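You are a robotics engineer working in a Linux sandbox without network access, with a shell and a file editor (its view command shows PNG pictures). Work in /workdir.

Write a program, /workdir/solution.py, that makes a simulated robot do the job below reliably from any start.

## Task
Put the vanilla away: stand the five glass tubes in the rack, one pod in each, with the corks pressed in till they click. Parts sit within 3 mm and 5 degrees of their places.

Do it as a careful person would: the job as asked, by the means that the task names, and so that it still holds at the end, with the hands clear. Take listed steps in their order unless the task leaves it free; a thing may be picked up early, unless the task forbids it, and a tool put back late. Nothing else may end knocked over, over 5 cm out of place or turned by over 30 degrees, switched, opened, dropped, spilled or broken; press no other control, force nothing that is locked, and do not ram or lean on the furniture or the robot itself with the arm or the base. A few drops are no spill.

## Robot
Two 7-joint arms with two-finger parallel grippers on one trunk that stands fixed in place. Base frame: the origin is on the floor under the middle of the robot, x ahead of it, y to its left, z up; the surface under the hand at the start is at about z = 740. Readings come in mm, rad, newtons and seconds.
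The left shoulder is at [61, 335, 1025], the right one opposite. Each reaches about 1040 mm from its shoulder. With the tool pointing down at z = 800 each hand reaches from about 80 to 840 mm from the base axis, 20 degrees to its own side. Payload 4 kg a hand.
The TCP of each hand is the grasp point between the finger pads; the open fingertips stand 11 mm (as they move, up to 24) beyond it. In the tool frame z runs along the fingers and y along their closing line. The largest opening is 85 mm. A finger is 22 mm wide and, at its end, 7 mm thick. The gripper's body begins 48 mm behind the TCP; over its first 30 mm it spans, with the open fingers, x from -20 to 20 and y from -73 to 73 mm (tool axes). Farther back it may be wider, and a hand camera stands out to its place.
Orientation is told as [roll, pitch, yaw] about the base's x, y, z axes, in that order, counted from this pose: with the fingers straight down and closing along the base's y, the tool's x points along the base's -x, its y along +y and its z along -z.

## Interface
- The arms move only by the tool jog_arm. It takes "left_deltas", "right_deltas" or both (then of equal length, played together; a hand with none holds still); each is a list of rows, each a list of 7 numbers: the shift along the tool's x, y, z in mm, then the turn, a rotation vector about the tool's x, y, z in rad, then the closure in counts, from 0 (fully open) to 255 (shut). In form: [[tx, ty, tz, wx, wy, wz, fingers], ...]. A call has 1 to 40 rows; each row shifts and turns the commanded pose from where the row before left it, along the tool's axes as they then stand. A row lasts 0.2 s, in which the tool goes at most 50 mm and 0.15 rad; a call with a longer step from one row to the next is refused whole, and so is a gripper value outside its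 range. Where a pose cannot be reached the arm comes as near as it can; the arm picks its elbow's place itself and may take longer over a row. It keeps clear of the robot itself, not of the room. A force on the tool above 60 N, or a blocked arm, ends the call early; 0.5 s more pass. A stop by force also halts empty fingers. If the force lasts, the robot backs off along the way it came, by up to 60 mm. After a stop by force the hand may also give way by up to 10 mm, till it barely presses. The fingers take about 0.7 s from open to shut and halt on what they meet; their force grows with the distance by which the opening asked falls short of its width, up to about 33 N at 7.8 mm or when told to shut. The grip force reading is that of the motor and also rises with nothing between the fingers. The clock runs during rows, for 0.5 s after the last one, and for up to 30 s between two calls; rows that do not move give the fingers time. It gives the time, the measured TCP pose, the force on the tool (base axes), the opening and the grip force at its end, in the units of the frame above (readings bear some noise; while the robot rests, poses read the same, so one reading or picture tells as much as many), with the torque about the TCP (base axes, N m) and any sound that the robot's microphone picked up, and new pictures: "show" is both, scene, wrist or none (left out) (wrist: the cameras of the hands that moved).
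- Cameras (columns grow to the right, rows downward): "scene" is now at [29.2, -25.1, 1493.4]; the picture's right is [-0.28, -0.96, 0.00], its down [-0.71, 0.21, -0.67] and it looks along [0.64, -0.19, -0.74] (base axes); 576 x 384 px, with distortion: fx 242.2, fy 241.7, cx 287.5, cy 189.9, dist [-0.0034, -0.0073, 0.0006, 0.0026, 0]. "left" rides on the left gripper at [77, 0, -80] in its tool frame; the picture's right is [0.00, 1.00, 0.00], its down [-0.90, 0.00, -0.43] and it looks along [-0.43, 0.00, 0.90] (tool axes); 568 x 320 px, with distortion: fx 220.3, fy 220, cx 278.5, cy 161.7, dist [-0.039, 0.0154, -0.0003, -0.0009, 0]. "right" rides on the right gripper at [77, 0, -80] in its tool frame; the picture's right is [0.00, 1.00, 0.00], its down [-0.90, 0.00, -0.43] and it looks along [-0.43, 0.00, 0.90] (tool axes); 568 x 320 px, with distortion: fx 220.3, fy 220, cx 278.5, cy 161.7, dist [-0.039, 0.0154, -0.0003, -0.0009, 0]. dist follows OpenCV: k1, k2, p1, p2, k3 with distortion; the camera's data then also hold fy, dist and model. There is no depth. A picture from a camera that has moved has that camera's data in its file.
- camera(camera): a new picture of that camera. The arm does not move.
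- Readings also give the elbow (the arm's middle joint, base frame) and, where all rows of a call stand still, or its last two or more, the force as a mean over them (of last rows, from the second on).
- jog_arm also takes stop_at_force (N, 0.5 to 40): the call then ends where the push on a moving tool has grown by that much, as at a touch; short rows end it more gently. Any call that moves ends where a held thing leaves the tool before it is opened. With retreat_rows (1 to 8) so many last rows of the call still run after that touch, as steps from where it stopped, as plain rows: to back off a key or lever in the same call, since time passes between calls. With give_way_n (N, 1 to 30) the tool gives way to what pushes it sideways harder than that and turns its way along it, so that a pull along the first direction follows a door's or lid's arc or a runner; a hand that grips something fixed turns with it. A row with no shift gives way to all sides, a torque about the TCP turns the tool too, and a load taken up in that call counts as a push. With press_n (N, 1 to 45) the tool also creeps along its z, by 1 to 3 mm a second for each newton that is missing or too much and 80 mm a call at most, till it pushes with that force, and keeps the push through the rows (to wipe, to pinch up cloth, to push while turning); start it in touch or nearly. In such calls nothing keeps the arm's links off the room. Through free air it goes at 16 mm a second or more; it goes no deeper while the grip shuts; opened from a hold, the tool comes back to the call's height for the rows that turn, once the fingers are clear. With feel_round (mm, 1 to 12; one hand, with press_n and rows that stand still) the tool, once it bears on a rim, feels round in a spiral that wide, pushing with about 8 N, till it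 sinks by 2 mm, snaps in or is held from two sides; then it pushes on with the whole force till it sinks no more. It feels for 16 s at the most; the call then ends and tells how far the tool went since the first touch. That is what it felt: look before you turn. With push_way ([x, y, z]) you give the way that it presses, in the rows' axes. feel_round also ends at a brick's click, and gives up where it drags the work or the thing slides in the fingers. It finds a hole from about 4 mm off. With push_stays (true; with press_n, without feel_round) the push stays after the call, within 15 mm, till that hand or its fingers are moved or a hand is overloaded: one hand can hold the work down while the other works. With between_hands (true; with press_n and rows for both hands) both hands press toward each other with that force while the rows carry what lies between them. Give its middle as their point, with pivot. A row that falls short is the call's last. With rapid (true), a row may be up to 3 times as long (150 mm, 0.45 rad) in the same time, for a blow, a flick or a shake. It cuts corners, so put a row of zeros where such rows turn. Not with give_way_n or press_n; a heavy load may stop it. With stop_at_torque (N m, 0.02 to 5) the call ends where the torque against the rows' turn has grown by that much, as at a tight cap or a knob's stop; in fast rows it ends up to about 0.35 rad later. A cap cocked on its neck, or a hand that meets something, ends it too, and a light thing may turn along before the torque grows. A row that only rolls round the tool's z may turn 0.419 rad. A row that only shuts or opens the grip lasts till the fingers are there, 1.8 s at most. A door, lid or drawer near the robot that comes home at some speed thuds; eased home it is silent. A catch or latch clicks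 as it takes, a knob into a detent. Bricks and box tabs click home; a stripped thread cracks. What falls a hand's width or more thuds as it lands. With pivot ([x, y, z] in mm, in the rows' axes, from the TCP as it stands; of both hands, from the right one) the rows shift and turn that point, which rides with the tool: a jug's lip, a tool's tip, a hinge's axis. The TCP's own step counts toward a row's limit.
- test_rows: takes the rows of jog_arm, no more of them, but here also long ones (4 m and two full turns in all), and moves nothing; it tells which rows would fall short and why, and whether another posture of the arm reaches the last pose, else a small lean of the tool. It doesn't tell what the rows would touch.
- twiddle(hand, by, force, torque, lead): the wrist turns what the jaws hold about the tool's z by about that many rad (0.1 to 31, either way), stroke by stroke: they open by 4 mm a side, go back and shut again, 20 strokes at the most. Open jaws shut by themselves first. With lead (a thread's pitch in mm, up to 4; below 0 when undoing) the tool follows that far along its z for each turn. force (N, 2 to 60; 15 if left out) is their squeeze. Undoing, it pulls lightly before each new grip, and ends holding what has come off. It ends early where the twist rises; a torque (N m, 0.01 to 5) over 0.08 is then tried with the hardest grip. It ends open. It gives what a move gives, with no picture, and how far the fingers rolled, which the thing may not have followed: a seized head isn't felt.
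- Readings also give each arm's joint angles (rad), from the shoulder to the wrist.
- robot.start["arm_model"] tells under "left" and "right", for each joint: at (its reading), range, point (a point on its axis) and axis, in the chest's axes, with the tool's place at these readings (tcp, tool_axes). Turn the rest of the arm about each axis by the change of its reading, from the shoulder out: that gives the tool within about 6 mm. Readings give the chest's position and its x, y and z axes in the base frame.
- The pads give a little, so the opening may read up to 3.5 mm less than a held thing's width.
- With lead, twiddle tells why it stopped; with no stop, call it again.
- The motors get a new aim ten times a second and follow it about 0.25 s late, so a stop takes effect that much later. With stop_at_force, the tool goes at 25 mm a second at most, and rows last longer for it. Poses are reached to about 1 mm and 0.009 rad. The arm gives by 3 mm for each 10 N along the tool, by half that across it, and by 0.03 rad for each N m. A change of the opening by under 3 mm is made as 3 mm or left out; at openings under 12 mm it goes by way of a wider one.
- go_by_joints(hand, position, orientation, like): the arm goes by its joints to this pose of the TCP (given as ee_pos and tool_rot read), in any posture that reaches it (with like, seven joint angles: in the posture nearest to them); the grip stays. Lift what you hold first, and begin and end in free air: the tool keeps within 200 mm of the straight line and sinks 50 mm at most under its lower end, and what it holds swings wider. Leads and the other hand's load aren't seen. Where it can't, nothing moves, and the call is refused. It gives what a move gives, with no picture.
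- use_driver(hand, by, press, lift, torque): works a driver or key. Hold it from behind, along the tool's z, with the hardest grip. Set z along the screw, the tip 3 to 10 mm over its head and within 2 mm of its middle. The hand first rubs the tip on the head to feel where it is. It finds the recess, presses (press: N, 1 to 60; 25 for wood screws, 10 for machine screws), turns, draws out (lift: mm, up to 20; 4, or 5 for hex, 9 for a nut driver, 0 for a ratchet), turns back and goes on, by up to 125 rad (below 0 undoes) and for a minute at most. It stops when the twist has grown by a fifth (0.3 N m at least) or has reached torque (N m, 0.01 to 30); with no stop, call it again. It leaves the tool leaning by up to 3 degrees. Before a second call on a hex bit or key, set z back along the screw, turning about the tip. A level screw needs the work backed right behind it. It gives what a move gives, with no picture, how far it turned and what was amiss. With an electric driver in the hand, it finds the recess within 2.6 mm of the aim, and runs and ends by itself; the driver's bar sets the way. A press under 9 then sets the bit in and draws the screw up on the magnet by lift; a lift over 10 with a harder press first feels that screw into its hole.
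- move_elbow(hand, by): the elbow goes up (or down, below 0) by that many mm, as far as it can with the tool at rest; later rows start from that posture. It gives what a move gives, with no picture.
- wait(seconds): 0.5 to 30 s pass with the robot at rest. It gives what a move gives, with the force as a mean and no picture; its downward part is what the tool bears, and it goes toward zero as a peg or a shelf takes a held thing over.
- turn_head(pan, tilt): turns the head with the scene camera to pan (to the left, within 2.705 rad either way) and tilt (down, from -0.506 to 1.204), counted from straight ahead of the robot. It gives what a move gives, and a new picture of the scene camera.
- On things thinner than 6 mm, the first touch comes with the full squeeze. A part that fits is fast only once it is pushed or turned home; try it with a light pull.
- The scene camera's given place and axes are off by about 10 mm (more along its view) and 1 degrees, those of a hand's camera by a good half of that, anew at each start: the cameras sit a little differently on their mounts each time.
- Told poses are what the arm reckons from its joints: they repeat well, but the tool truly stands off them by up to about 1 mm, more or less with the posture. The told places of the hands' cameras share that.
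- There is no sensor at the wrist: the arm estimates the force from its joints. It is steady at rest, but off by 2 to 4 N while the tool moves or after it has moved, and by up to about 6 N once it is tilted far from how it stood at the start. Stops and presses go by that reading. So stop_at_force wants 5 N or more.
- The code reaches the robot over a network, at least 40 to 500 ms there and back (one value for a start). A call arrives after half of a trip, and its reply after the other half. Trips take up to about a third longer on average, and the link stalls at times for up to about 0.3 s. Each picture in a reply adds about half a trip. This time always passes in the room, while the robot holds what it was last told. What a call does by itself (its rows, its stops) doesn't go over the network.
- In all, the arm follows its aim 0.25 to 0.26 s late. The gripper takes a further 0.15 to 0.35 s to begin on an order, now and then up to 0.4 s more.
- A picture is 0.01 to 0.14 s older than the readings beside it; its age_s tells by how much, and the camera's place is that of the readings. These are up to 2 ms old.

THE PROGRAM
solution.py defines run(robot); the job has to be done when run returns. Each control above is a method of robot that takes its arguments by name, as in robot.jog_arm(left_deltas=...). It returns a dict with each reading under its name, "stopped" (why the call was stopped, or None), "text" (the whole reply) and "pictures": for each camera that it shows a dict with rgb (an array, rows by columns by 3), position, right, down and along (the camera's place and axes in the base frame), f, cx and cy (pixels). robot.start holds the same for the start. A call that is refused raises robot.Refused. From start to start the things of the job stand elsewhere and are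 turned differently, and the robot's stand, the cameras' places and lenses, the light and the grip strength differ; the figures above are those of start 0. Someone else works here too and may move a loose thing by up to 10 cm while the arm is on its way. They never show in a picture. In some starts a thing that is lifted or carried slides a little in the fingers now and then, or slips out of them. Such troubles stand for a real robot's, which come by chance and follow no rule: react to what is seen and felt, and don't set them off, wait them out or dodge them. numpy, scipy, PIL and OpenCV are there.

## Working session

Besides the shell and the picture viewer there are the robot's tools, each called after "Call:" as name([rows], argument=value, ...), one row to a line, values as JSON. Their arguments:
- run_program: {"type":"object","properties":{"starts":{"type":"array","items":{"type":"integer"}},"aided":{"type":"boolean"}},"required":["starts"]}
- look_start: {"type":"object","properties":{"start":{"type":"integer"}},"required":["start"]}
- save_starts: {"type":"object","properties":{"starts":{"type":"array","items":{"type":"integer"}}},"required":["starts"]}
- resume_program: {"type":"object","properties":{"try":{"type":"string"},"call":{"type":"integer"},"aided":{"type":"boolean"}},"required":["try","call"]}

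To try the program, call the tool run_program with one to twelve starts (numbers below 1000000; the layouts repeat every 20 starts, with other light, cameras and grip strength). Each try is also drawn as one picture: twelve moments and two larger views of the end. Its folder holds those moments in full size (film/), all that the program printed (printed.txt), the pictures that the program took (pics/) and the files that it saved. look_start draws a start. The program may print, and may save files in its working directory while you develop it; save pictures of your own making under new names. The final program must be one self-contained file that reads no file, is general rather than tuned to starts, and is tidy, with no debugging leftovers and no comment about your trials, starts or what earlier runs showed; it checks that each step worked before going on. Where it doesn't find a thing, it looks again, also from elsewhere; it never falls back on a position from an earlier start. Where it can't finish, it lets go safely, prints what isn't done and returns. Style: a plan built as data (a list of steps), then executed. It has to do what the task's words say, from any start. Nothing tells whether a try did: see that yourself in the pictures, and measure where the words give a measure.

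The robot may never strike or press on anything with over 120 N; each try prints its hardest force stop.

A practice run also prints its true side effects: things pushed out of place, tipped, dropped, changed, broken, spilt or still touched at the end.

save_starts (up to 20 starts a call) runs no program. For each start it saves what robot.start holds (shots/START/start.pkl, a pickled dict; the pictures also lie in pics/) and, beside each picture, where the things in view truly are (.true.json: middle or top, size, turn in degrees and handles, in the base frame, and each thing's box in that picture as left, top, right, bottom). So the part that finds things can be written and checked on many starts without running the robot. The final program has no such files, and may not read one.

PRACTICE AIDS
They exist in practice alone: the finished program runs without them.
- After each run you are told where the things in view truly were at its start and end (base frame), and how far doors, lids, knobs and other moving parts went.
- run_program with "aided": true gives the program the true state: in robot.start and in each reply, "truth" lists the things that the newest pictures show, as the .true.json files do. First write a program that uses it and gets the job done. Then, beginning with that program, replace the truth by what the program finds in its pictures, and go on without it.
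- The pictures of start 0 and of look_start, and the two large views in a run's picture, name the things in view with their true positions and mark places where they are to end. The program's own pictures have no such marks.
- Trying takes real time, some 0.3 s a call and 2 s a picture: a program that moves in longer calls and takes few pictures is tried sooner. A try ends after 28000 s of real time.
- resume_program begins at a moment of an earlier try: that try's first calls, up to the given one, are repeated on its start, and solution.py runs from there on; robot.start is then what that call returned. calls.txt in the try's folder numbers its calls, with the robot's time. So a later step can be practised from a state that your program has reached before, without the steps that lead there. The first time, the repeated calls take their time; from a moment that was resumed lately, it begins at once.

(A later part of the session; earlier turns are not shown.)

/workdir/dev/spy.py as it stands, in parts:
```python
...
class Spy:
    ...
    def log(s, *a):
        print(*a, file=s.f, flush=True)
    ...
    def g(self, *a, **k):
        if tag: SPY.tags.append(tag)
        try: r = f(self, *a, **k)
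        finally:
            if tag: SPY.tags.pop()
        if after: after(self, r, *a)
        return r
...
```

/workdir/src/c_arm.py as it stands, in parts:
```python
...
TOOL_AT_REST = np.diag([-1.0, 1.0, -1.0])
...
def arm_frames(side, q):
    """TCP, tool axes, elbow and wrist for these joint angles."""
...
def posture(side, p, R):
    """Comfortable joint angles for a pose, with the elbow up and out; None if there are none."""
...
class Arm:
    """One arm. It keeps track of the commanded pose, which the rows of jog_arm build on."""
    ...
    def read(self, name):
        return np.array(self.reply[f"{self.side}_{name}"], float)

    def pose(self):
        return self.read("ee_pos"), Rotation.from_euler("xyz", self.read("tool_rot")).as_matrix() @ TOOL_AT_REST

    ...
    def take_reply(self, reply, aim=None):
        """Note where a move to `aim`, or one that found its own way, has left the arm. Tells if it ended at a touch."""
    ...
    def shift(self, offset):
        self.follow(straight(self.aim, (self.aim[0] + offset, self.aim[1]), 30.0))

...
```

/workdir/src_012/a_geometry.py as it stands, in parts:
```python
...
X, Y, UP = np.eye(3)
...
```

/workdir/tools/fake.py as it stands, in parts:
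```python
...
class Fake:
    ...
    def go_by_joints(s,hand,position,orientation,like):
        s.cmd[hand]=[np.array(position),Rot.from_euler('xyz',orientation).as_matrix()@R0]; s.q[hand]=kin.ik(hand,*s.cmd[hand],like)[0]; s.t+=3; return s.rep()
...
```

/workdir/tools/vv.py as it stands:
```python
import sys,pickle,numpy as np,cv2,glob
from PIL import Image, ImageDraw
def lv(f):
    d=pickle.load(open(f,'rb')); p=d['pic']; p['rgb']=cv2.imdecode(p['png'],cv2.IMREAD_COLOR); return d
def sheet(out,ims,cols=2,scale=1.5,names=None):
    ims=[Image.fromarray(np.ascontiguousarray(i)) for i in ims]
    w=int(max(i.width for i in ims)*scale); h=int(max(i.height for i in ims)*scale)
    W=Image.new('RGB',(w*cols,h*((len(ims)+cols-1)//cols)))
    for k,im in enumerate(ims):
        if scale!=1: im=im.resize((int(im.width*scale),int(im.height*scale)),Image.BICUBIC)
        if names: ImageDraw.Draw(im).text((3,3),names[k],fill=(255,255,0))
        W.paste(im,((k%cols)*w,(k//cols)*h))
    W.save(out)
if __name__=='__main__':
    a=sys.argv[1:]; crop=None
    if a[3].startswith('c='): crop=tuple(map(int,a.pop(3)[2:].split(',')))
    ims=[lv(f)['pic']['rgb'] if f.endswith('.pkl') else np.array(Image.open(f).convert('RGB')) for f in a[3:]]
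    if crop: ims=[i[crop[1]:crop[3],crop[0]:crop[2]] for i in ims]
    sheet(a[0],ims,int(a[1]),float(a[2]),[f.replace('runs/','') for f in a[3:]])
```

View /workdir/runs/015_start74/film.png

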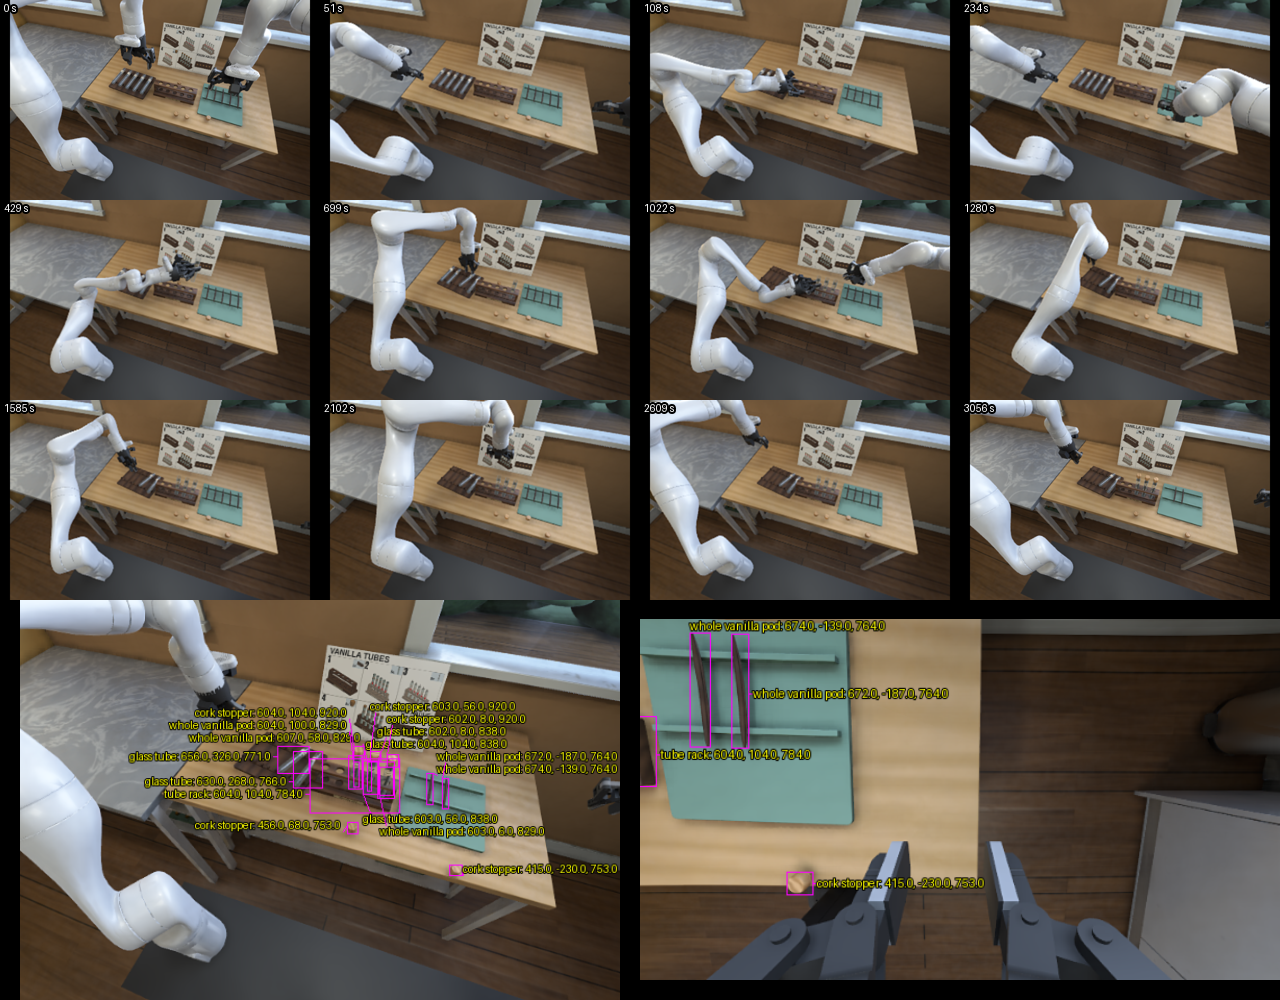

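```bash
cd /workdir && awk '/^STEP stand a tube in hole 1/{f=1} f{print} /^  175 /{exit}' runs/015_start67/log.txt | grep -v -E "survey|find_parts|STOCK|find_fix" | cut -c1-200; grep -E "^ *(91|139)\b" runs/015_start67/calls.txt | cut -c1-400
```

```text
STEP stand a tube in hole 1 cpu 59
  67 147.8 jog l take 5 [562.9, 282.8, 881.8] w 35.2 F [0.4, 0.0, -0.3] [-0.48, 0.9, -1.08, 1.52, 0.82, 1.23, -0.66]  
  68 149.4 jog l take 1 [562.8, 281.3, 881.9] w 35.2 F [0.6, -0.3, -0.3] [-0.47, 0.9, -1.08, 1.52, 0.82, 1.23, -0.67]  
  69 PIC take left
FIT look_again tube 0.52 [567.  419.2 763.6] tilt 90 err [-0.   2.2 -2.9] 0.2deg foot [-0.   2.4 -3. ] (tilt 90)
FIT check tube 0.52 [567.  419.2 763.7] tilt 90 err [-0.   2.2 -2.8] 0.2deg foot [-0.   2.4 -3. ] (tilt 90)
  70 151.4 jog l take 4 [592.1, 417.6, 847.9] w 35.2 F [0.4, -0.9, 0.9] [-0.67, 0.99, -1.04, 1.42, 0.87, 1.23, -0.39]  
  71 152.2 jog l take 1 [591.9, 417.1, 848.1] w 35.2 F [0.4, -0.4, 0.9] [-0.67, 0.99, -1.04, 1.43, 0.87, 1.22, -0.39]  
  72 PIC take left
FIT look_again tube 0.53 [567.1 416.7 766.8] tilt 90 err [ 0.1 -0.3  0.3] 0.1deg foot [ 0.1 -0.1  0.5] (tilt 90)
FIT check tube 0.54 [567.8 416.6 766.8] tilt 90 err [ 0.8 -0.4  0.3] 0.2deg foot [ 0.9 -0.1  0.5] (tilt 90)
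  73 154.2 jog l closeon 3 [591.3, 414.9, 809.1] w 35.2 F [-0.3, -1.2, 1.5] [-0.66, 1.04, -1.01, 1.46, 0.93, 1.16, -0.44]  
  74 155.2 jog l closeon 2 [592.3, 415.1, 809.2] w 35.2 F [-0.1, -0.8, 1.5] [-0.66, 1.05, -1.01, 1.46, 0.93, 1.16, -0.44]  
  75 157.0 jog l closeon 4 [592.1, 414.9, 780.7] w 35.2 F [-0.2, 0.4, 1.2] [-0.65, 1.08, -0.97, 1.48, 0.96, 1.1, -0.45]  
FEEL closeon  drop 28.0 left -0.5
  76 158.0 jog l closeon 2 [592.1, 415.0, 781.0] w 35.2 F [-0.2, 0.4, 1.3] [-0.65, 1.08, -0.97, 1.48, 0.96, 1.1, -0.45]  
  77 158.8 jog l closeon 1 [592.1, 415.0, 781.0] w 35.2 F [-0.2, 0.4, 1.3] [-0.65, 1.08, -0.97, 1.48, 0.96, 1.1, -0.45]  
  78 PIC closeon left
FIT check tube 0.56 [567.2 417.  766.8] tilt 90 err [ 0.2 -0.   0.3] 0.1deg foot [0.2 0.1 0.5] (tilt 90)
  79 160.3 jog l closeon 1 [592.1, 415.1, 780.9] w 24.0 F [-0.3, 0.4, 1.3] [-0.65, 1.08, -0.97, 1.48, 0.96, 1.1, -0.45]  
  80 161.3 jog l closeon 2 [591.9, 415.4, 831.4] w 24.0 F [0.6, -0.6, -0.7] [-0.67, 1.02, -1.03, 1.44, 0.9, 1.2, -0.42]  
  81 167.7 jog l lineup 21 [519.0, -31.9, 971.3] w 24.0 F [-0.3, -2.2, 1.9] [-0.5, 2.0, -1.69, 2.26, 3.0, 0.73, -1.04]  
  82 168.9 jog l ease 2 [518.6, -31.5, 1020.8] w 24.0 F [-1.1, -3.3, 3.4] [-0.47, 1.86, -1.78, 2.27, 2.88, 0.79, -1.08]  
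  83 170.1 jog l ease 2 [519.0, -31.4, 970.6] w 24.0 F [-1.0, -2.6, 3.6] [-0.5, 1.99, -1.68, 2.26, 3.0, 0.73, -1.04]  
  84 170.9 jog l lineup 1 [518.6, -31.9, 954.9] w 24.0 F [-1.4, -2.1, 3.6] [-0.51, 2.04, -1.66, 2.25, 3.02, 0.7, -1.02]  
  85 175.2 jog r witness 18 [453.5, -170.2, 972.5] w 10.5 F [-0.2, -1.2, 0.5] [-0.95, 0.7, -1.7, 2.32, 1.51, 0.62, 0.46]  
  86 176.0 jog r witness 1 [453.8, -170.6, 972.4] w 10.5 F [-0.2, -1.5, 0.4] [-0.95, 0.7, -1.7, 2.32, 1.51, 0.62, 0.46]  
  87 PIC witness right
  88 177.1 jog l lineup 1 [518.6, -32.0, 954.8] w 23.5 F [-1.5, -2.0, 3.5] [-0.51, 2.03, -1.66, 2.25, 3.02, 0.7, -1.02]  
  89 PIC lineup left
FIT follow_rack rack 0.39 [549.4  49.9 740. ]  err [-0.6  0.9] -0.1
RACK err [-0.2  0.4] -0.2
FIT in_hand tube 0.36 [526.1 -44.4 929.4] tilt 0 err [ 0.1 -0.4 -0.6] 0.4deg foot [-0.2  0.  -0.6] (tilt 0)
HELD tube kept prior err [-0.2 -0.2 -0.3] 0.1deg foot [-0.2 -0.1 -0.3] (tilt 0)
  90 178.6 jog l lineup 2 [518.6, -32.0, 954.8] w 23.5 F [-1.5, -2.0, 3.5] [-0.51, 2.03, -1.66, 2.25, 3.02, 0.7, -1.02]  
  91 182.1 jog l insert 10 [517.3, -35.1, 929.5] w 23.5 F [-0.6, -2.1, 3.6] [-0.53, 2.1, -1.63, 2.22, 3.03, 0.65, -0.91] stopped in row 6 (left hand): the arm was blocked (upper arm 
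TROUBLE Lost stopped in row 6 (left hand): the arm was blocked (upper arm on something outside); the commanded pose is now the measured one
  129 266.2 jog l lineup 26 [520.1, -32.8, 955.4] w 23.5 F [-1.1, -2.1, 4.4] [-0.51, 2.03, -1.66, 2.24, 3.03, 0.7, -1.02]  
  130 268.1 jog l ease 2 [519.4, -33.4, 1005.1] w 23.5 F [-0.6, -3.2, 3.4] [-0.47, 1.89, -1.74, 2.27, 2.94, 0.77, -1.09]  
  131 269.3 jog l ease 2 [520.2, -32.6, 954.9] w 23.5 F [-0.3, -2.5, 3.7] [-0.51, 2.03, -1.65, 2.24, 3.04, 0.7, -1.02]  
  132 273.8 jog r witness 17 [424.2, -148.7, 972.2] w 10.0 F [1.6, -1.5, -1.2] [-1.67, -0.05, -2.11, 2.39, 0.76, 0.04, 0.72]  
  133 277.2 go_ r ease 0 [424.9, -149.1, 971.6] w 10.0 F [2.2, -0.6, -0.2] [-0.74, 0.4, -1.6, 2.38, 1.55, 0.62, -0.09]  
  134 278.1 jog r witness 1 [424.8, -149.3, 971.7] w 10.0 F [2.2, -0.6, -0.2] [-0.74, 0.4, -1.6, 2.38, 1.55, 0.62, -0.09]  
  135 PIC witness right
  136 279.1 jog l lineup 1 [520.0, -33.2, 954.9] w 23.5 F [-1.1, -2.7, 3.9] [-0.51, 2.03, -1.65, 2.24, 3.03, 0.7, -1.02]  
  137 PIC lineup left
FIT follow_rack rack 0.44 [550.4  48.8 740. ]  err [-0.6  0.8] 0.1
RACK err [-0.2  0.1] -0.2
FIT in_hand tube 0.33 [527.6 -46.  929.3] tilt 0 err [-0.4  0.  -0.7] 0.5deg foot [-0.9  0.5 -0.7] (tilt 0)
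HELD tube kept prior err [-0.8  0.6 -0.2] 0.1deg foot [-0.9  0.7 -0.2] (tilt 0)
  138 280.6 jog l lineup 2 [519.9, -32.2, 954.8] w 23.5 F [-1.3, -3.1, 3.6] [-0.51, 2.03, -1.65, 2.24, 3.03, 0.7, -1.02]  
  139 283.9 jog l insert 10 [520.4, -34.8, 932.4] w 23.5 F [-1.0, -2.8, 3.7] [-0.53, 2.1, -1.64, 2.22, 3.02, 0.65, -0.91] stopped in row 5 (left hand): the arm was blocked (upper arm 
TROUBLE Lost stopped in row 5 (left hand): the arm was blocked (upper arm on something outside); the commanded pose is now the measured one
91 182.1 s jog_arm
139 283.9 s jog_arm
```

View /workdir/runs/015_start67/film.png

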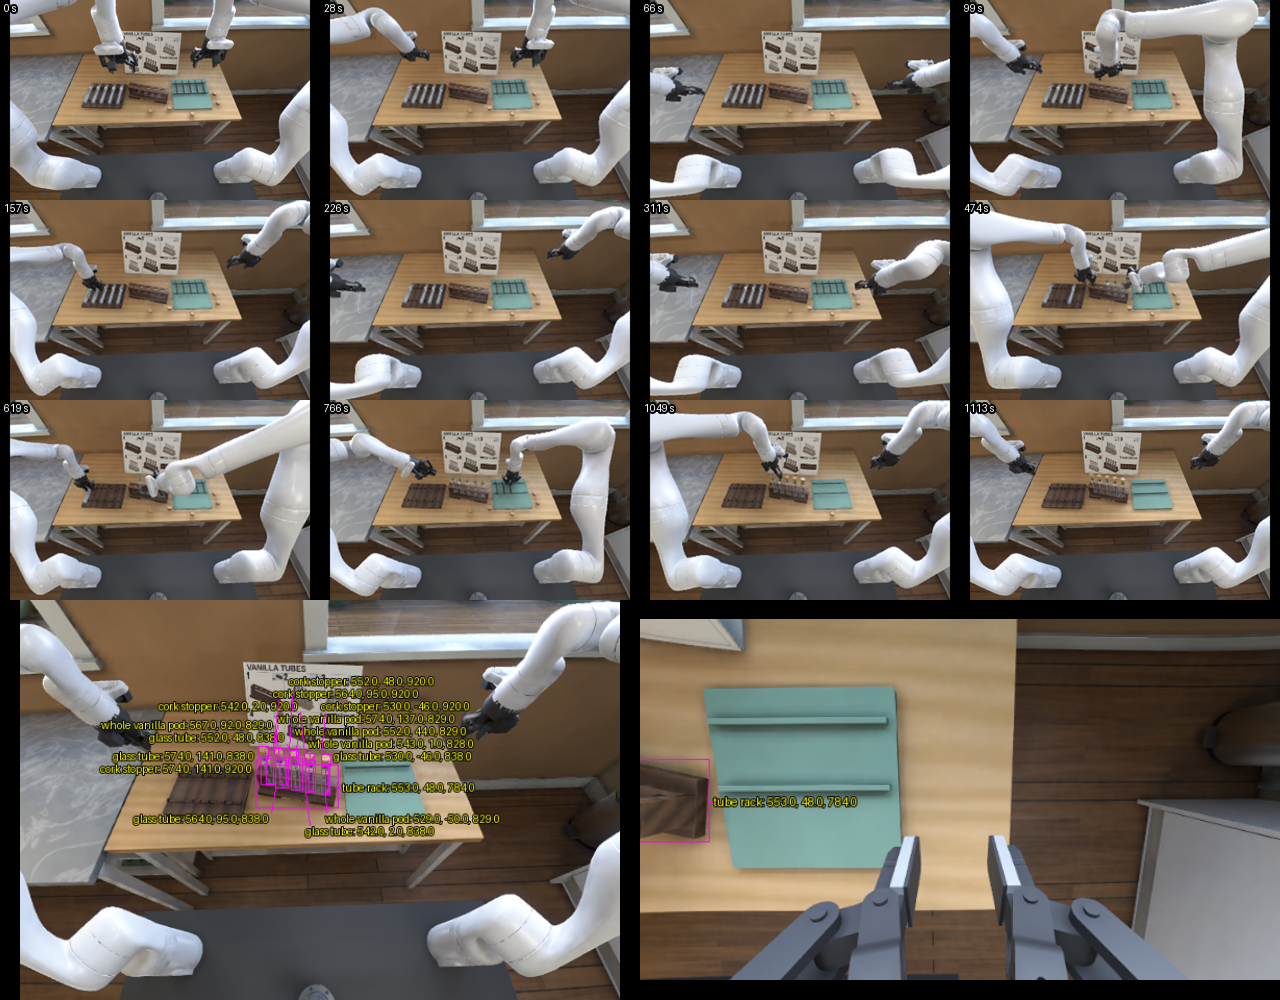

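```bash
cd /workdir && for r in runs/015_*; do echo $r $(grep -c " go_ " $r/log.txt) $(grep -c "go_by" $r/calls.txt) $(tail -1 $r/calls.txt); done; sed -n 78,86p runs/015_start67/calls.txt; cat src/a_geometry.py src/b_things.py src/c_arm.py > solution.py; cat >> solution.py <<'EOF'
np.set_printoptions(suppress=True,precision=2)
def run(robot):
    arm=Arm(robot,'left'); arm.opening=0; p,R=arm.pose()
    def show(t): print(t,arm.reply['time_s'],arm.read('ee_pos'),arm.read('joint angles'),arm.read('elbow'))
    show('start')
    def go(place,q):
        angles = Rotation.from_matrix(R @ TOOL_AT_REST).as_euler("xyz")
        try:
            r=robot.go_by_joints(hand='left',position=place.tolist(),orientation=angles.tolist(),like=q.tolist()); arm.take_reply(r,(place,R)); show('went'); print(r['text'][:300]); return True
        except robot.Refused as e: print('refused',place,q,e)
    q=posture('left',p,R); 
    if go(p,q): return
    arm.shift(UP*100); p=arm.aim[0]; show('up')
    if go(p,posture('left',p,R)): return
    r=robot.move_elbow(hand='left',by=300); arm.take_reply(r); show('elbow'); print(r['text'][:300])
    if go(p,posture('left',p,R)): return
EOF
```

```text
runs/015_start61 12 12 772 1470.9 s jog_arm
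runs/015_start64 9 9 563 927.4 s jog_arm
runs/015_start65 6 6 563 790.6 s jog_arm
runs/015_start66 7 7 564 784.1 s jog_arm
runs/015_start67 11 11 694 1113.1 s jog_arm
runs/015_start71 10 10 588 954.6 s jog_arm
runs/015_start72 7 7 539 792.7 s jog_arm
runs/015_start73 8 8 593 853.9 s jog_arm
runs/015_start74 58 58 1411 3055.4 s jog_arm
runs/015_start77 16 16 618 963.8 s jog_arm
runs/015_start78 8 8 565 868.3 s jog_arm
runs/015_start79 12 12 554 859.5 s jog_arm
78 158.9 s camera
79 160.3 s jog_arm
80 161.3 s jog_arm
81 167.7 s jog_arm
82 168.9 s jog_arm
83 170.1 s jog_arm
84 170.9 s jog_arm
85 175.2 s jog_arm
86 176.0 s jog_arm
```

Call:
resume_program(try="015_start67", call=82)

```text
start 67: the program ran to its end; ended at 173 s after 5 calls; force stops 0; side effects: vanilla tube is still touched; picture: runs/016_start67/film.png
truly, at the start (base frame, mm): tube rack middle [550.0, 49.0, 784.0], turned -104.0 degrees; glass tube middle [571.0, 473.0, 766.0], turned -94.0 degrees; whole vanilla pod middle [598.0, -150.0, 764.0], turned -90.0 degrees; glass tube middle [567.0, 417.0, 766.0], turned -94.0 degrees; whole vanilla pod middle [598.0, -198.0, 764.0], turned -90.0 degrees; glass tube middle [563.0, 361.0, 766.0], turned -94.0 degrees; whole vanilla pod middle [598.0, -246.0, 764.0], turned -90.0 degrees; glass tube middle [558.0, 305.0, 766.0], turned -94.0 degrees; whole vanilla pod middle [598.0, -294.0, 764.0], turned -90.0 degrees; glass tube middle [554.0, 250.0, 766.0], turned -94.0 degrees; whole vanilla pod middle [598.0, -342.0, 764.0], turned -90.0 degrees; cork stopper middle [433.0, -87.0, 753.0], turned -6.0 degrees; cork stopper middle [463.0, -413.0, 753.0], turned 157.0 degrees; cork stopper middle [417.0, 37.0, 753.0],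 turned -123.0 degrees; cork stopper middle [539.0, -409.0, 753.0], turned -27.0 degrees; cork stopper middle [386.0, -229.0, 753.0], turned 14.0 degrees
truly, at the end (base frame, mm): tube rack middle [550.0, 49.0, 784.0], turned -104.0 degrees; glass tube middle [571.0, 473.0, 766.0], turned -94.0 degrees; whole vanilla pod middle [598.0, -150.0, 764.0], turned -90.0 degrees; glass tube middle [527.0, -44.0, 1096.0], turned -150.0 degrees; whole vanilla pod middle [598.0, -198.0, 764.0], turned -90.0 degrees; glass tube middle [563.0, 361.0, 766.0], turned -94.0 degrees; whole vanilla pod middle [598.0, -246.0, 764.0], turned -90.0 degrees; glass tube middle [558.0, 305.0, 766.0], turned -94.0 degrees; whole vanilla pod middle [598.0, -294.0, 764.0], turned -90.0 degrees; glass tube middle [554.0, 250.0, 766.0], turned -94.0 degrees; whole vanilla pod middle [598.0, -342.0, 764.0], turned -90.0 degrees; cork stopper middle [433.0, -87.0, 753.0], turned -6.0 degrees; cork stopper middle [463.0, -413.0, 753.0], turned 157.0 degrees; cork stopper middle [417.0, 37.0, 753.0], turned -123.0 degrees; cork stopper middle [539.0, -409.0, 753.0], turned -27.0 degrees; cork stopper middle [386.0, -229.0, 753.0], turned 14.0 degrees
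start 168.9 [ 518.5  -31.4 1020.9] [-0.47  1.86 -1.77  2.27  2.88  0.79 -1.08] [416.1 524.2 911. ]
refused [ 518.5  -31.4 1020.9] [-0.19  0.88 -0.7   2.3   0.69 -1.16  0.34] it found no way there; nothing moved
up 170.5 [ 519.   -31.8 1120.8] [-0.45  1.58 -1.93  2.23  2.64  0.82 -1.17] [ 433.   524.9 1026.1]
refused [ 518.5  -31.4 1120.9] [-0.37  0.63 -0.95  2.26  0.64 -0.9   0.14] it found no way there; nothing moved
elbow 172.8 [ 519.1  -31.3 1120.7] [-0.54  1.26 -1.63  2.23  3.04  0.66 -1.8 ] [ 396.1  544.9 1160. ]
time_s: 172.8
left_ee_pos: [519.1, -31.3, 1120.7]
left_tool_rot: [0.639, 1.571, 2.745]
left_wrist_force: [-0.9, -2.9, 3.2]
left_ft_torque: [0.38, 0.44, 0.47]
left_width: 24.0
left_grasp_force: 38.1
left_joint angles: [-0.538, 1.258, -1.632, 2.227, 3.04, 0.656, -1.805]
left_elbow: [396.1, 544.9, 1160
refused [ 518.5  -31.4 1120.9] [-0.37  0.63 -0.95  2.26  0.64 -0.9   0.14] it found no way there; nothing moved
```

```bash
cd /workdir && cat > /tmp/v23.py <<'EOF'
exec(open('/workdir/tools/lib.py').read())
import re,collections
rows=[]; gos=[]
for run in sorted(glob.glob('/workdir/runs/01[125]_*')):
    last={}; step=''
    for l in open(run+'/log.txt'):
        if l.startswith('STEP'): step=l[5:20]
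        m=re.match(r'\s+(\d+) ([\d.]+) (\w+) (\w) (\w*) (\d+) (\[.*?\]) w ([\d.]+) F \[.*?\] (\[.*?\])',l)
        if not m: continue
        side={'l':'left','r':'right'}[m[4]]; q=np.array(eval(m[9])); t=float(m[2])
        _,_,e,w=arm_frames(side,q); rows.append((e[2],e[0],e[1],run[-11:],int(m[1]),m[5],step,q))
        if m[3]=='go_': gos.append((t-tl,np.abs(q-last[side]).max(),run[-11:],int(m[1]),m[5],last[side],q))
        last[side]=q; tl=t
rows.sort(key=lambda r:r[0]); seen=set()
for r in rows:
    if (r[3],r[6]) in seen: continue
    seen.add((r[3],r[6])); print('%.0f (%.0f %.0f)'%r[:3],*r[3:])
    if len(seen)>24: break
print(len(gos)); G=np.array([g[:2] for g in gos])
for lo in np.arange(0,5,.5):
    s=(G[:,1]>=lo)&(G[:,1]<lo+.5)
    if s.any(): print(lo,s.sum(),np.percentile(G[s,0],[0,25,50,75,100]))
EOF
python /tmp/v23.py
```

```text
781 (320 553) 015_start74 202 insert stand a tube in [-0.71  2.19 -1.57  2.    2.99  0.35 -0.81]
802 (155 674) 011_start27 217 insert stand a tube in [-1.3   2.13 -1.42  2.11  1.24  0.24  0.87]
812 (374 514) 015_start67 91 insert stand a tube in [-0.53  2.1  -1.63  2.22  3.03  0.65 -0.91]
816 (226 656) 012_start47 233 insert stand a tube in [-1.1   2.09 -1.49  2.    1.23  0.25  0.85]
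893 (178 -712) 012_start52 390 insert put a pod in tu [-1.27  1.89 -1.46  2.23  1.23  0.15  0.7 ]
921 (193 -716) 011_start35 369 insert put a pod in tu [-1.24  1.82 -1.45  2.08  1.19  0.02  0.7 ]
929 (337 -633) 011_start27 394 insert put a pod in tu [-0.83  1.8  -1.3   2.24  0.54 -0.4   1.4 ]
946 (151 -733) 012_start59 383 insert put a pod in tu [-1.35  1.76 -1.31  2.27  1.12 -0.11  0.81]
954 (147 -736) 011_start39 422 insert put a pod in tu [-1.36  1.74 -1.3   2.3   0.92 -0.14  1.  ]
954 (147 -736) 015_start79 372 insert put a pod in tu [-1.36  1.74 -1.3   2.28  1.04 -0.13  0.87]
1013 (277 691) 011_start34 218 insert stand a tube in [-1.03  1.6  -0.92  2.1   1.27 -0.66  0.59]
1013 (344 641) 011_start36 210 insert stand a tube in [-0.83  1.6  -1.    1.82  1.53 -0.56  0.19]
1013 (315 665) 012_start44 228 insert stand a tube in [-0.92  1.6  -0.95  1.99  1.37 -0.61  0.43]
1017 (341 643) 012_start42 226 insert stand a tube in [-0.84  1.59 -0.95  1.98  1.29 -0.64  0.48]
1021 (347 638) 012_start56 213 insert stand a tube in [-0.82  1.58 -0.98  1.82  1.51 -0.58  0.2 ]
1025 (243 -709) 011_start20 407 insert put a pod in tu [-1.12  1.57 -1.18  2.17  1.28 -0.38  0.53]
1030 (298 -677) 015_start72 362 insert put a pod in tu [-0.97  1.56 -1.07  2.32  0.95 -0.61  0.92]
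1030 (472 418) 015_start77 185 insert stand a tube in [-0.21  1.56 -0.65  2.43  0.7  -1.7   1.01]
1038 (344 641) 011_start38 230 insert stand a tube in [-0.83  1.54 -0.8   2.18  1.09 -0.91  0.73]
1038 (481 334) 011_start39 192 insert stand a tube in [-0.01  1.54 -0.68  2.39  0.54 -1.84  0.96]
1038 (480 347) 012_start52 116 insert stand a tube in [-0.04  1.54 -0.8   2.15  0.56 -1.45  0.93]
1038 (472 414) 015_start61 148 insert stand a tube in [-0.2   1.54 -0.59  2.44  0.69 -1.8   0.96]
1038 (479 364) 015_start72 123 insert stand a tube in [-0.08  1.54 -0.74  2.32  0.61 -1.58  0.97]
1042 (331 -652) 012_start57 505 insert put a pod in tu [-0.87  1.53 -1.08  2.28  0.9  -0.64  0.92]
1046 (480 343) 011_start37 158 insert stand a tube in [-0.03  1.52 -0.69  2.38  0.53 -1.77  0.95]
401
0.5 95 [2.3  2.85 3.   3.3  4.1 ]
1.0 167 [3.5 4.1 4.4 4.8 5.9]
1.5 70 [4.6 5.1 5.4 5.6 6.8]
2.0 49 [ 5.9  7.4  8.2  8.9 14.2]
2.5 14 [ 7.7   8.07  9.1  11.03 12.3 ]
3.0 5 [10.2 10.7 11.  11.  11.5]
3.5 1 [14.4 14.4 14.4 14.4 14.4]
```

```bash
cd /workdir && cat > /tmp/v24.py <<'EOF'
exec(open('/workdir/tools/lib.py').read())
import re
for run,n in (('015_start74',202),('011_start27',217),('015_start67',91),('012_start47',233),('012_start52',390),('011_start35',369),('011_start27',394),('012_start59',383),('015_start79',372),('012_start44',228)):
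    L=[]
    for l in open(f'runs/{run}/log.txt'):
        m=re.match(r'\s+(\d+) ([\d.]+) (\w+) (\w) (\w*) (\d+) (\[.*?\]) w ([\d.]+) F \[.*?\] (\[.*?\])',l)
        if m and n-13<=int(m[1])<=n: L.append(m)
    print(run)
    for m in L:
        if m[4]!=L[-1][4] or int(m[6])==1: continue
        side={'l':'left','r':'right'}[m[4]]; q=np.array(eval(m[9])); p,R,e,w=arm_frames(side,q)
        print('   ',m[1],m[3],m[5],m[6],m[7],q,'plan',posture(side,p,R),'elbow %.0f'%e[2])
EOF
python /tmp/v24.py
```

```text
015_start74
    189 jog lineup 20 [597.7, 31.3, 963.4] [-0.65  2.02 -1.73  2.1   2.8   0.53 -0.83] plan [-0.26  1.08 -0.59  2.1   0.85 -1.15  0.3 ] elbow 842
    190 jog ease 2 [597.8, 31.2, 1012.5] [-0.62  1.9  -1.81  2.12  2.71  0.59 -0.87] plan [-0.3   0.95 -0.66  2.12  0.82 -1.07  0.23] elbow 889
    191 jog ease 2 [597.6, 31.0, 963.7] [-0.65  2.01 -1.73  2.1   2.8   0.53 -0.83] plan [-0.26  1.07 -0.59  2.1   0.85 -1.14  0.3 ] elbow 846
    199 jog lineup 2 [600.7, 26.4, 955.4] [-0.64  2.02 -1.72  2.09  2.8   0.52 -0.82] plan [-0.25  1.09 -0.58  2.09  0.85 -1.14  0.31] elbow 842
    200 jog lineup 2 [600.8, 25.2, 954.1] [-0.63  2.03 -1.73  2.1   2.81  0.55 -0.83] plan [-0.24  1.09 -0.59  2.1   0.83 -1.15  0.31] elbow 838
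    201 jog lineup 2 [601.3, 25.6, 954.8] [-0.63  2.03 -1.72  2.09  2.8   0.52 -0.82] plan [-0.23  1.1  -0.58  2.09  0.85 -1.15  0.3 ] elbow 838
    202 jog insert 10 [601.3, 25.9, 862.7] [-0.71  2.19 -1.57  2.    2.99  0.35 -0.81] plan [-0.2   1.31 -0.49  2.    0.93 -1.26  0.38] elbow 781
011_start27
    204 jog closeon 2 [579.6, 247.4, 831.0] [-0.1   0.78 -0.44  1.51  0.38  0.93 -0.38] plan [-0.24  0.85 -0.71  1.51  0.61  1.01 -0.56] elbow 1324
    205 jog lineup 21 [566.7, 155.0, 970.4] [-1.04  1.65 -1.38  2.11  1.37 -0.14  0.36] plan [-0.66  1.07 -0.59  2.11  1.38 -1.07  0.05] elbow 992
    212 jog lineup 2 [566.3, 154.6, 955.0] [-1.04  1.69 -1.38  2.1   1.4  -0.12  0.37] plan [-0.65  1.1  -0.58  2.1   1.38 -1.07  0.08] elbow 975
    213 jog lineup 2 [568.3, 153.7, 956.0] [-1.04  1.71 -1.39  2.1   1.42 -0.1   0.36] plan [-0.64  1.1  -0.58  2.1   1.39 -1.08  0.08] elbow 967
    214 jog insert 10 [567.5, 153.0, 929.3] [-1.06  1.84 -1.42  2.08  1.57 -0.01  0.31] plan [-0.63  1.17 -0.55  2.08  1.39 -1.1   0.13] elbow 913
    215 jog insert 2 [565.0, 153.2, 863.0] [-1.1   2.   -1.31  2.05  1.44 -0.05  0.63] plan [-0.59  1.35 -0.47  2.05  1.35 -1.18  0.3 ] elbow 850
    217 jog insert 2 [533.3, 199.8, 867.6] [-1.3   2.13 -1.42  2.11  1.24  0.24  0.87] plan [-0.75  1.33 -0.47  2.11  1.49 -1.12  0.28] elbow 802
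015_start67
    80 jog closeon 2 [591.9, 415.4, 831.4] [-0.67  1.02 -1.03  1.44  0.9   1.2  -0.42] plan [-0.53  0.89 -0.69  1.44  0.61  1.04 -0.23] elbow 1245
    81 jog lineup 21 [519.0, -31.9, 971.3] [-0.5   2.   -1.69  2.26  3.    0.73 -1.04] plan [-0.09  1.06 -0.6   2.26  0.71 -1.29  0.43] elbow 850
    82 jog ease 2 [518.6, -31.5, 1020.8] [-0.47  1.86 -1.78  2.27  2.88  0.79 -1.08] plan [-0.15  0.92 -0.68  2.27  0.66 -1.18  0.36] elbow 905
    83 jog ease 2 [519.0, -31.4, 970.6] [-0.5   1.99 -1.68  2.26  3.    0.73 -1.04] plan [-0.09  1.06 -0.6   2.26  0.71 -1.28  0.44] elbow 854
    90 jog lineup 2 [518.6, -32.0, 954.8] [-0.51  2.03 -1.66  2.25  3.02  0.7  -1.02] plan [-0.08  1.1  -0.58  2.25  0.74 -1.3   0.45] elbow 838
    91 jog insert 10 [517.3, -35.1, 929.5] [-0.53  2.1  -1.63  2.22  3.03  0.65 -0.91] plan [-0.06  1.16 -0.55  2.22  0.77 -1.32  0.51] elbow 812
012_start47
    220 jog closeon 2 [584.4, 303.9, 782.0] [-0.36  0.96 -0.74  1.54  0.74  0.95 -0.54] plan [-0.32  0.94 -0.67  1.54  0.67  0.92 -0.49] elbow 1266
    224 jog closeon 2 [584.3, 303.8, 831.5] [-0.38  0.88 -0.78  1.5   0.68  1.04 -0.49] plan [-0.34  0.86 -0.71  1.5   0.62  1.01 -0.44] elbow 1293
    225 jog lineup 21 [562.7, 151.1, 971.7] [-1.04  1.86 -1.61  2.09  1.46  0.18  0.35] plan [-0.65  1.06 -0.6   2.09  1.43 -1.06  0.01] elbow 905
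    232 jog lineup 2 [562.3, 151.2, 956.6] [-1.05  1.85 -1.58  2.09  1.47  0.18  0.35] plan [-0.65  1.07 -0.59  2.09  1.43 -1.03  0.02] elbow 909
    233 jog insert 10 [561.8, 151.1, 863.8] [-1.1   2.09 -1.49  2.    1.23  0.25  0.85] plan [-0.6   1.3  -0.5   2.    1.46 -1.08  0.17] elbow 816
012_start52
    380 jog lineup 2 [528.3, -145.7, 1031.9] [-1.06  1.46 -1.45  2.23  0.99 -0.2   0.6 ] plan [-0.73  0.89 -0.7   2.23  1.35 -1.03  0.02] elbow 1072
    386 jog lineup 2 [527.9, -145.5, 1031.7] [-1.06  1.46 -1.44  2.24  0.99 -0.2   0.6 ] plan [-0.73  0.9  -0.69  2.24  1.36 -1.03  0.03] elbow 1072
    387 jog lineup 2 [528.2, -144.4, 1031.9] [-1.06  1.45 -1.44  2.24  0.99 -0.2   0.6 ] plan [-0.73  0.89 -0.7   2.24  1.36 -1.02  0.03] elbow 1076
    388 jog insert 11 [528.3, -143.6, 929.2] [-1.07  1.72 -1.28  2.2   1.17 -0.18  0.72] plan [-0.65  1.17 -0.54  2.2   1.38 -1.1   0.27] elbow 962
    390 jog insert 2 [501.4, -192.9, 937.7] [-1.27  1.89 -1.46  2.23  1.23  0.15  0.7 ] plan [-0.82  1.14 -0.55  2.23  1.53 -1.06  0.21] elbow 893
011_start35
    357 jog closeon 2 [683.1, -350.7, 829.2] [-0.21  0.98 -0.4   1.06  0.36  1.16 -0.17] plan [-0.29  1.02 -0.62  1.06  0.55  1.21 -0.28] elbow 1260
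    358 jog lineup 22 [625.9, -208.6, 1049.6] [-1.07  1.42 -1.46  2.06  0.91 -0.2   0.6 ] plan [-0.76  0.88 -0.7   2.06  1.26 -0.97 -0.09] elbow 1088
    365 jog lineup 2 [625.8, -208.9, 1032.1] [-1.07  1.45 -1.44  2.06  0.94 -0.21  0.62] plan [-0.75  0.91 -0.68  2.06  1.26 -0.99 -0.04] elbow 1076
    366 jog lineup 2 [626.9, -210.7, 1032.2] [-1.07  1.46 -1.44  2.05  0.95 -0.2   0.62] plan [-0.75  0.92 -0.68  2.05  1.26 -0.98 -0.04] elbow 1072
    367 jog insert 11 [627.3, -210.5, 929.8] [-1.08  1.73 -1.34  2.01  1.13 -0.18  0.72] plan [-0.68  1.17 -0.55  2.01  1.27 -1.08  0.16] elbow 958
    369 jog insert 2 [592.2, -251.5, 939.4] [-1.24  1.82 -1.45  2.08  1.19  0.02  0.7 ] plan [-0.82  1.14 -0.56  2.08  1.4  -1.08  0.13] elbow 921
011_start27
    385 jog lineup 9 [516.7, -60.9, 1052.6] [-0.82  1.46 -1.51  2.31  0.25 -0.45  1.28] plan [-0.5   0.85 -0.73  2.31  1.02 -1.07  0.19] elbow 1072
    392 jog lineup 2 [516.4, -61.1, 1034.1] [-0.81  1.51 -1.47  2.31  0.29 -0.46  1.3 ] plan [-0.47  0.9  -0.69  2.31  1.02 -1.1   0.24] elbow 1051
    393 jog lineup 2 [518.4, -59.9, 1034.1] [-0.81  1.51 -1.48  2.3   0.3  -0.44  1.3 ] plan [-0.47  0.9  -0.69  2.3   1.03 -1.1   0.23] elbow 1051
    394 jog insert 11 [518.4, -58.9, 928.6] [-0.83  1.8  -1.3   2.24  0.54 -0.4   1.4 ] plan [-0.38  1.2  -0.53  2.24  1.1  -1.23  0.45] elbow 929
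012_start59
    371 jog closeon 2 [623.1, -347.8, 829.0] [-0.23  0.84 -0.37  1.35  0.32  1.   -0.2 ] plan [-0.38  0.9  -0.67  1.35  0.59  1.08 -0.38] elbow 1306
    372 jog lineup 23 [554.1, -202.2, 1049.3] [-1.16  1.36 -1.42  2.27  0.78 -0.33  0.74] plan [-0.86  0.85 -0.73  2.27  1.23 -1.03  0.07] elbow 1113
    379 jog lineup 2 [553.6, -202.4, 1032.1] [-1.16  1.4  -1.38  2.28  0.8  -0.35  0.76] plan [-0.84  0.9  -0.69  2.28  1.22 -1.05  0.12] elbow 1097
    380 jog lineup 2 [554.8, -202.9, 1032.3] [-1.16  1.42 -1.4   2.26  0.82 -0.32  0.76] plan [-0.84  0.9  -0.69  2.26  1.24 -1.05  0.11] elbow 1088
    381 jog insert 11 [554.4, -202.1, 929.2] [-1.16  1.69 -1.23  2.22  1.03 -0.31  0.87] plan [-0.75  1.18 -0.54  2.22  1.29 -1.15  0.35] elbow 975
    383 jog insert 2 [520.3, -243.5, 936.6] [-1.35  1.76 -1.31  2.27  1.12 -0.11  0.81] plan [-0.91  1.16 -0.54  2.27  1.44 -1.1   0.32] elbow 946
015_start79
    361 jog closeon 2 [624.1, -347.2, 828.3] [-0.22  0.84 -0.34  1.35  0.3   1.   -0.18] plan [-0.38  0.91 -0.67  1.35  0.59  1.08 -0.38] elbow 1306
    362 jog lineup 23 [554.7, -202.4, 1049.0] [-1.16  1.38 -1.44  2.27  0.74 -0.3   0.78] plan [-0.85  0.85 -0.73  2.27  1.24 -1.02  0.06] elbow 1105
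    369 jog lineup 2 [554.2, -203.0, 1032.0] [-1.16  1.42 -1.4   2.27  0.76 -0.32  0.81] plan [-0.84  0.9  -0.69  2.27  1.23 -1.04  0.11] elbow 1088
    370 jog insert 11 [553.9, -202.6, 929.7] [-1.16  1.69 -1.23  2.23  0.97 -0.32  0.93] plan [-0.75  1.18 -0.54  2.23  1.27 -1.15  0.37] elbow 975
    372 jog insert 2 [518.3, -245.1, 936.7] [-1.36  1.74 -1.3   2.28  1.04 -0.13  0.87] plan [-0.93  1.16 -0.55  2.28  1.42 -1.09  0.31] elbow 954
012_start44
    216 jog closeon 2 [632.3, 480.6, 830.4] [-0.51  0.94 -0.54  1.21  0.48  1.12 -0.06] plan [-0.55  0.96 -0.64  1.21  0.57  1.15 -0.11] elbow 1273
    217 jog lineup 21 [611.8, 182.1, 970.8] [-0.95  1.36 -1.1   2.09  1.19 -0.55  0.36] plan [-0.67  1.06 -0.6   2.09  1.22 -1.06  0.09] elbow 1113
    224 jog lineup 2 [612.0, 181.8, 955.5] [-0.95  1.39 -1.08  2.09  1.21 -0.56  0.39] plan [-0.66  1.09 -0.58  2.09  1.23 -1.07  0.14] elbow 1101
    225 jog lineup 2 [612.2, 178.4, 955.3] [-0.94  1.39 -1.08  2.09  1.19 -0.56  0.4 ] plan [-0.65  1.09 -0.58  2.09  1.22 -1.07  0.13] elbow 1101
    226 jog lineup 2 [613.5, 178.6, 956.4] [-0.94  1.39 -1.08  2.08  1.19 -0.56  0.39] plan [-0.65  1.09 -0.58  2.08  1.21 -1.07  0.12] elbow 1101
    227 jog lineup 2 [612.2, 179.5, 955.1] [-0.94  1.39 -1.08  2.09  1.2  -0.56  0.39] plan [-0.65  1.09 -0.58  2.09  1.22 -1.07  0.13] elbow 1101
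    228 jog insert 10 [612.4, 178.9, 862.5] [-0.92  1.6  -0.95  1.99  1.37 -0.61  0.43] plan [-0.61  1.33 -0.48  1.99  1.27 -1.15  0.25] elbow 1013
```

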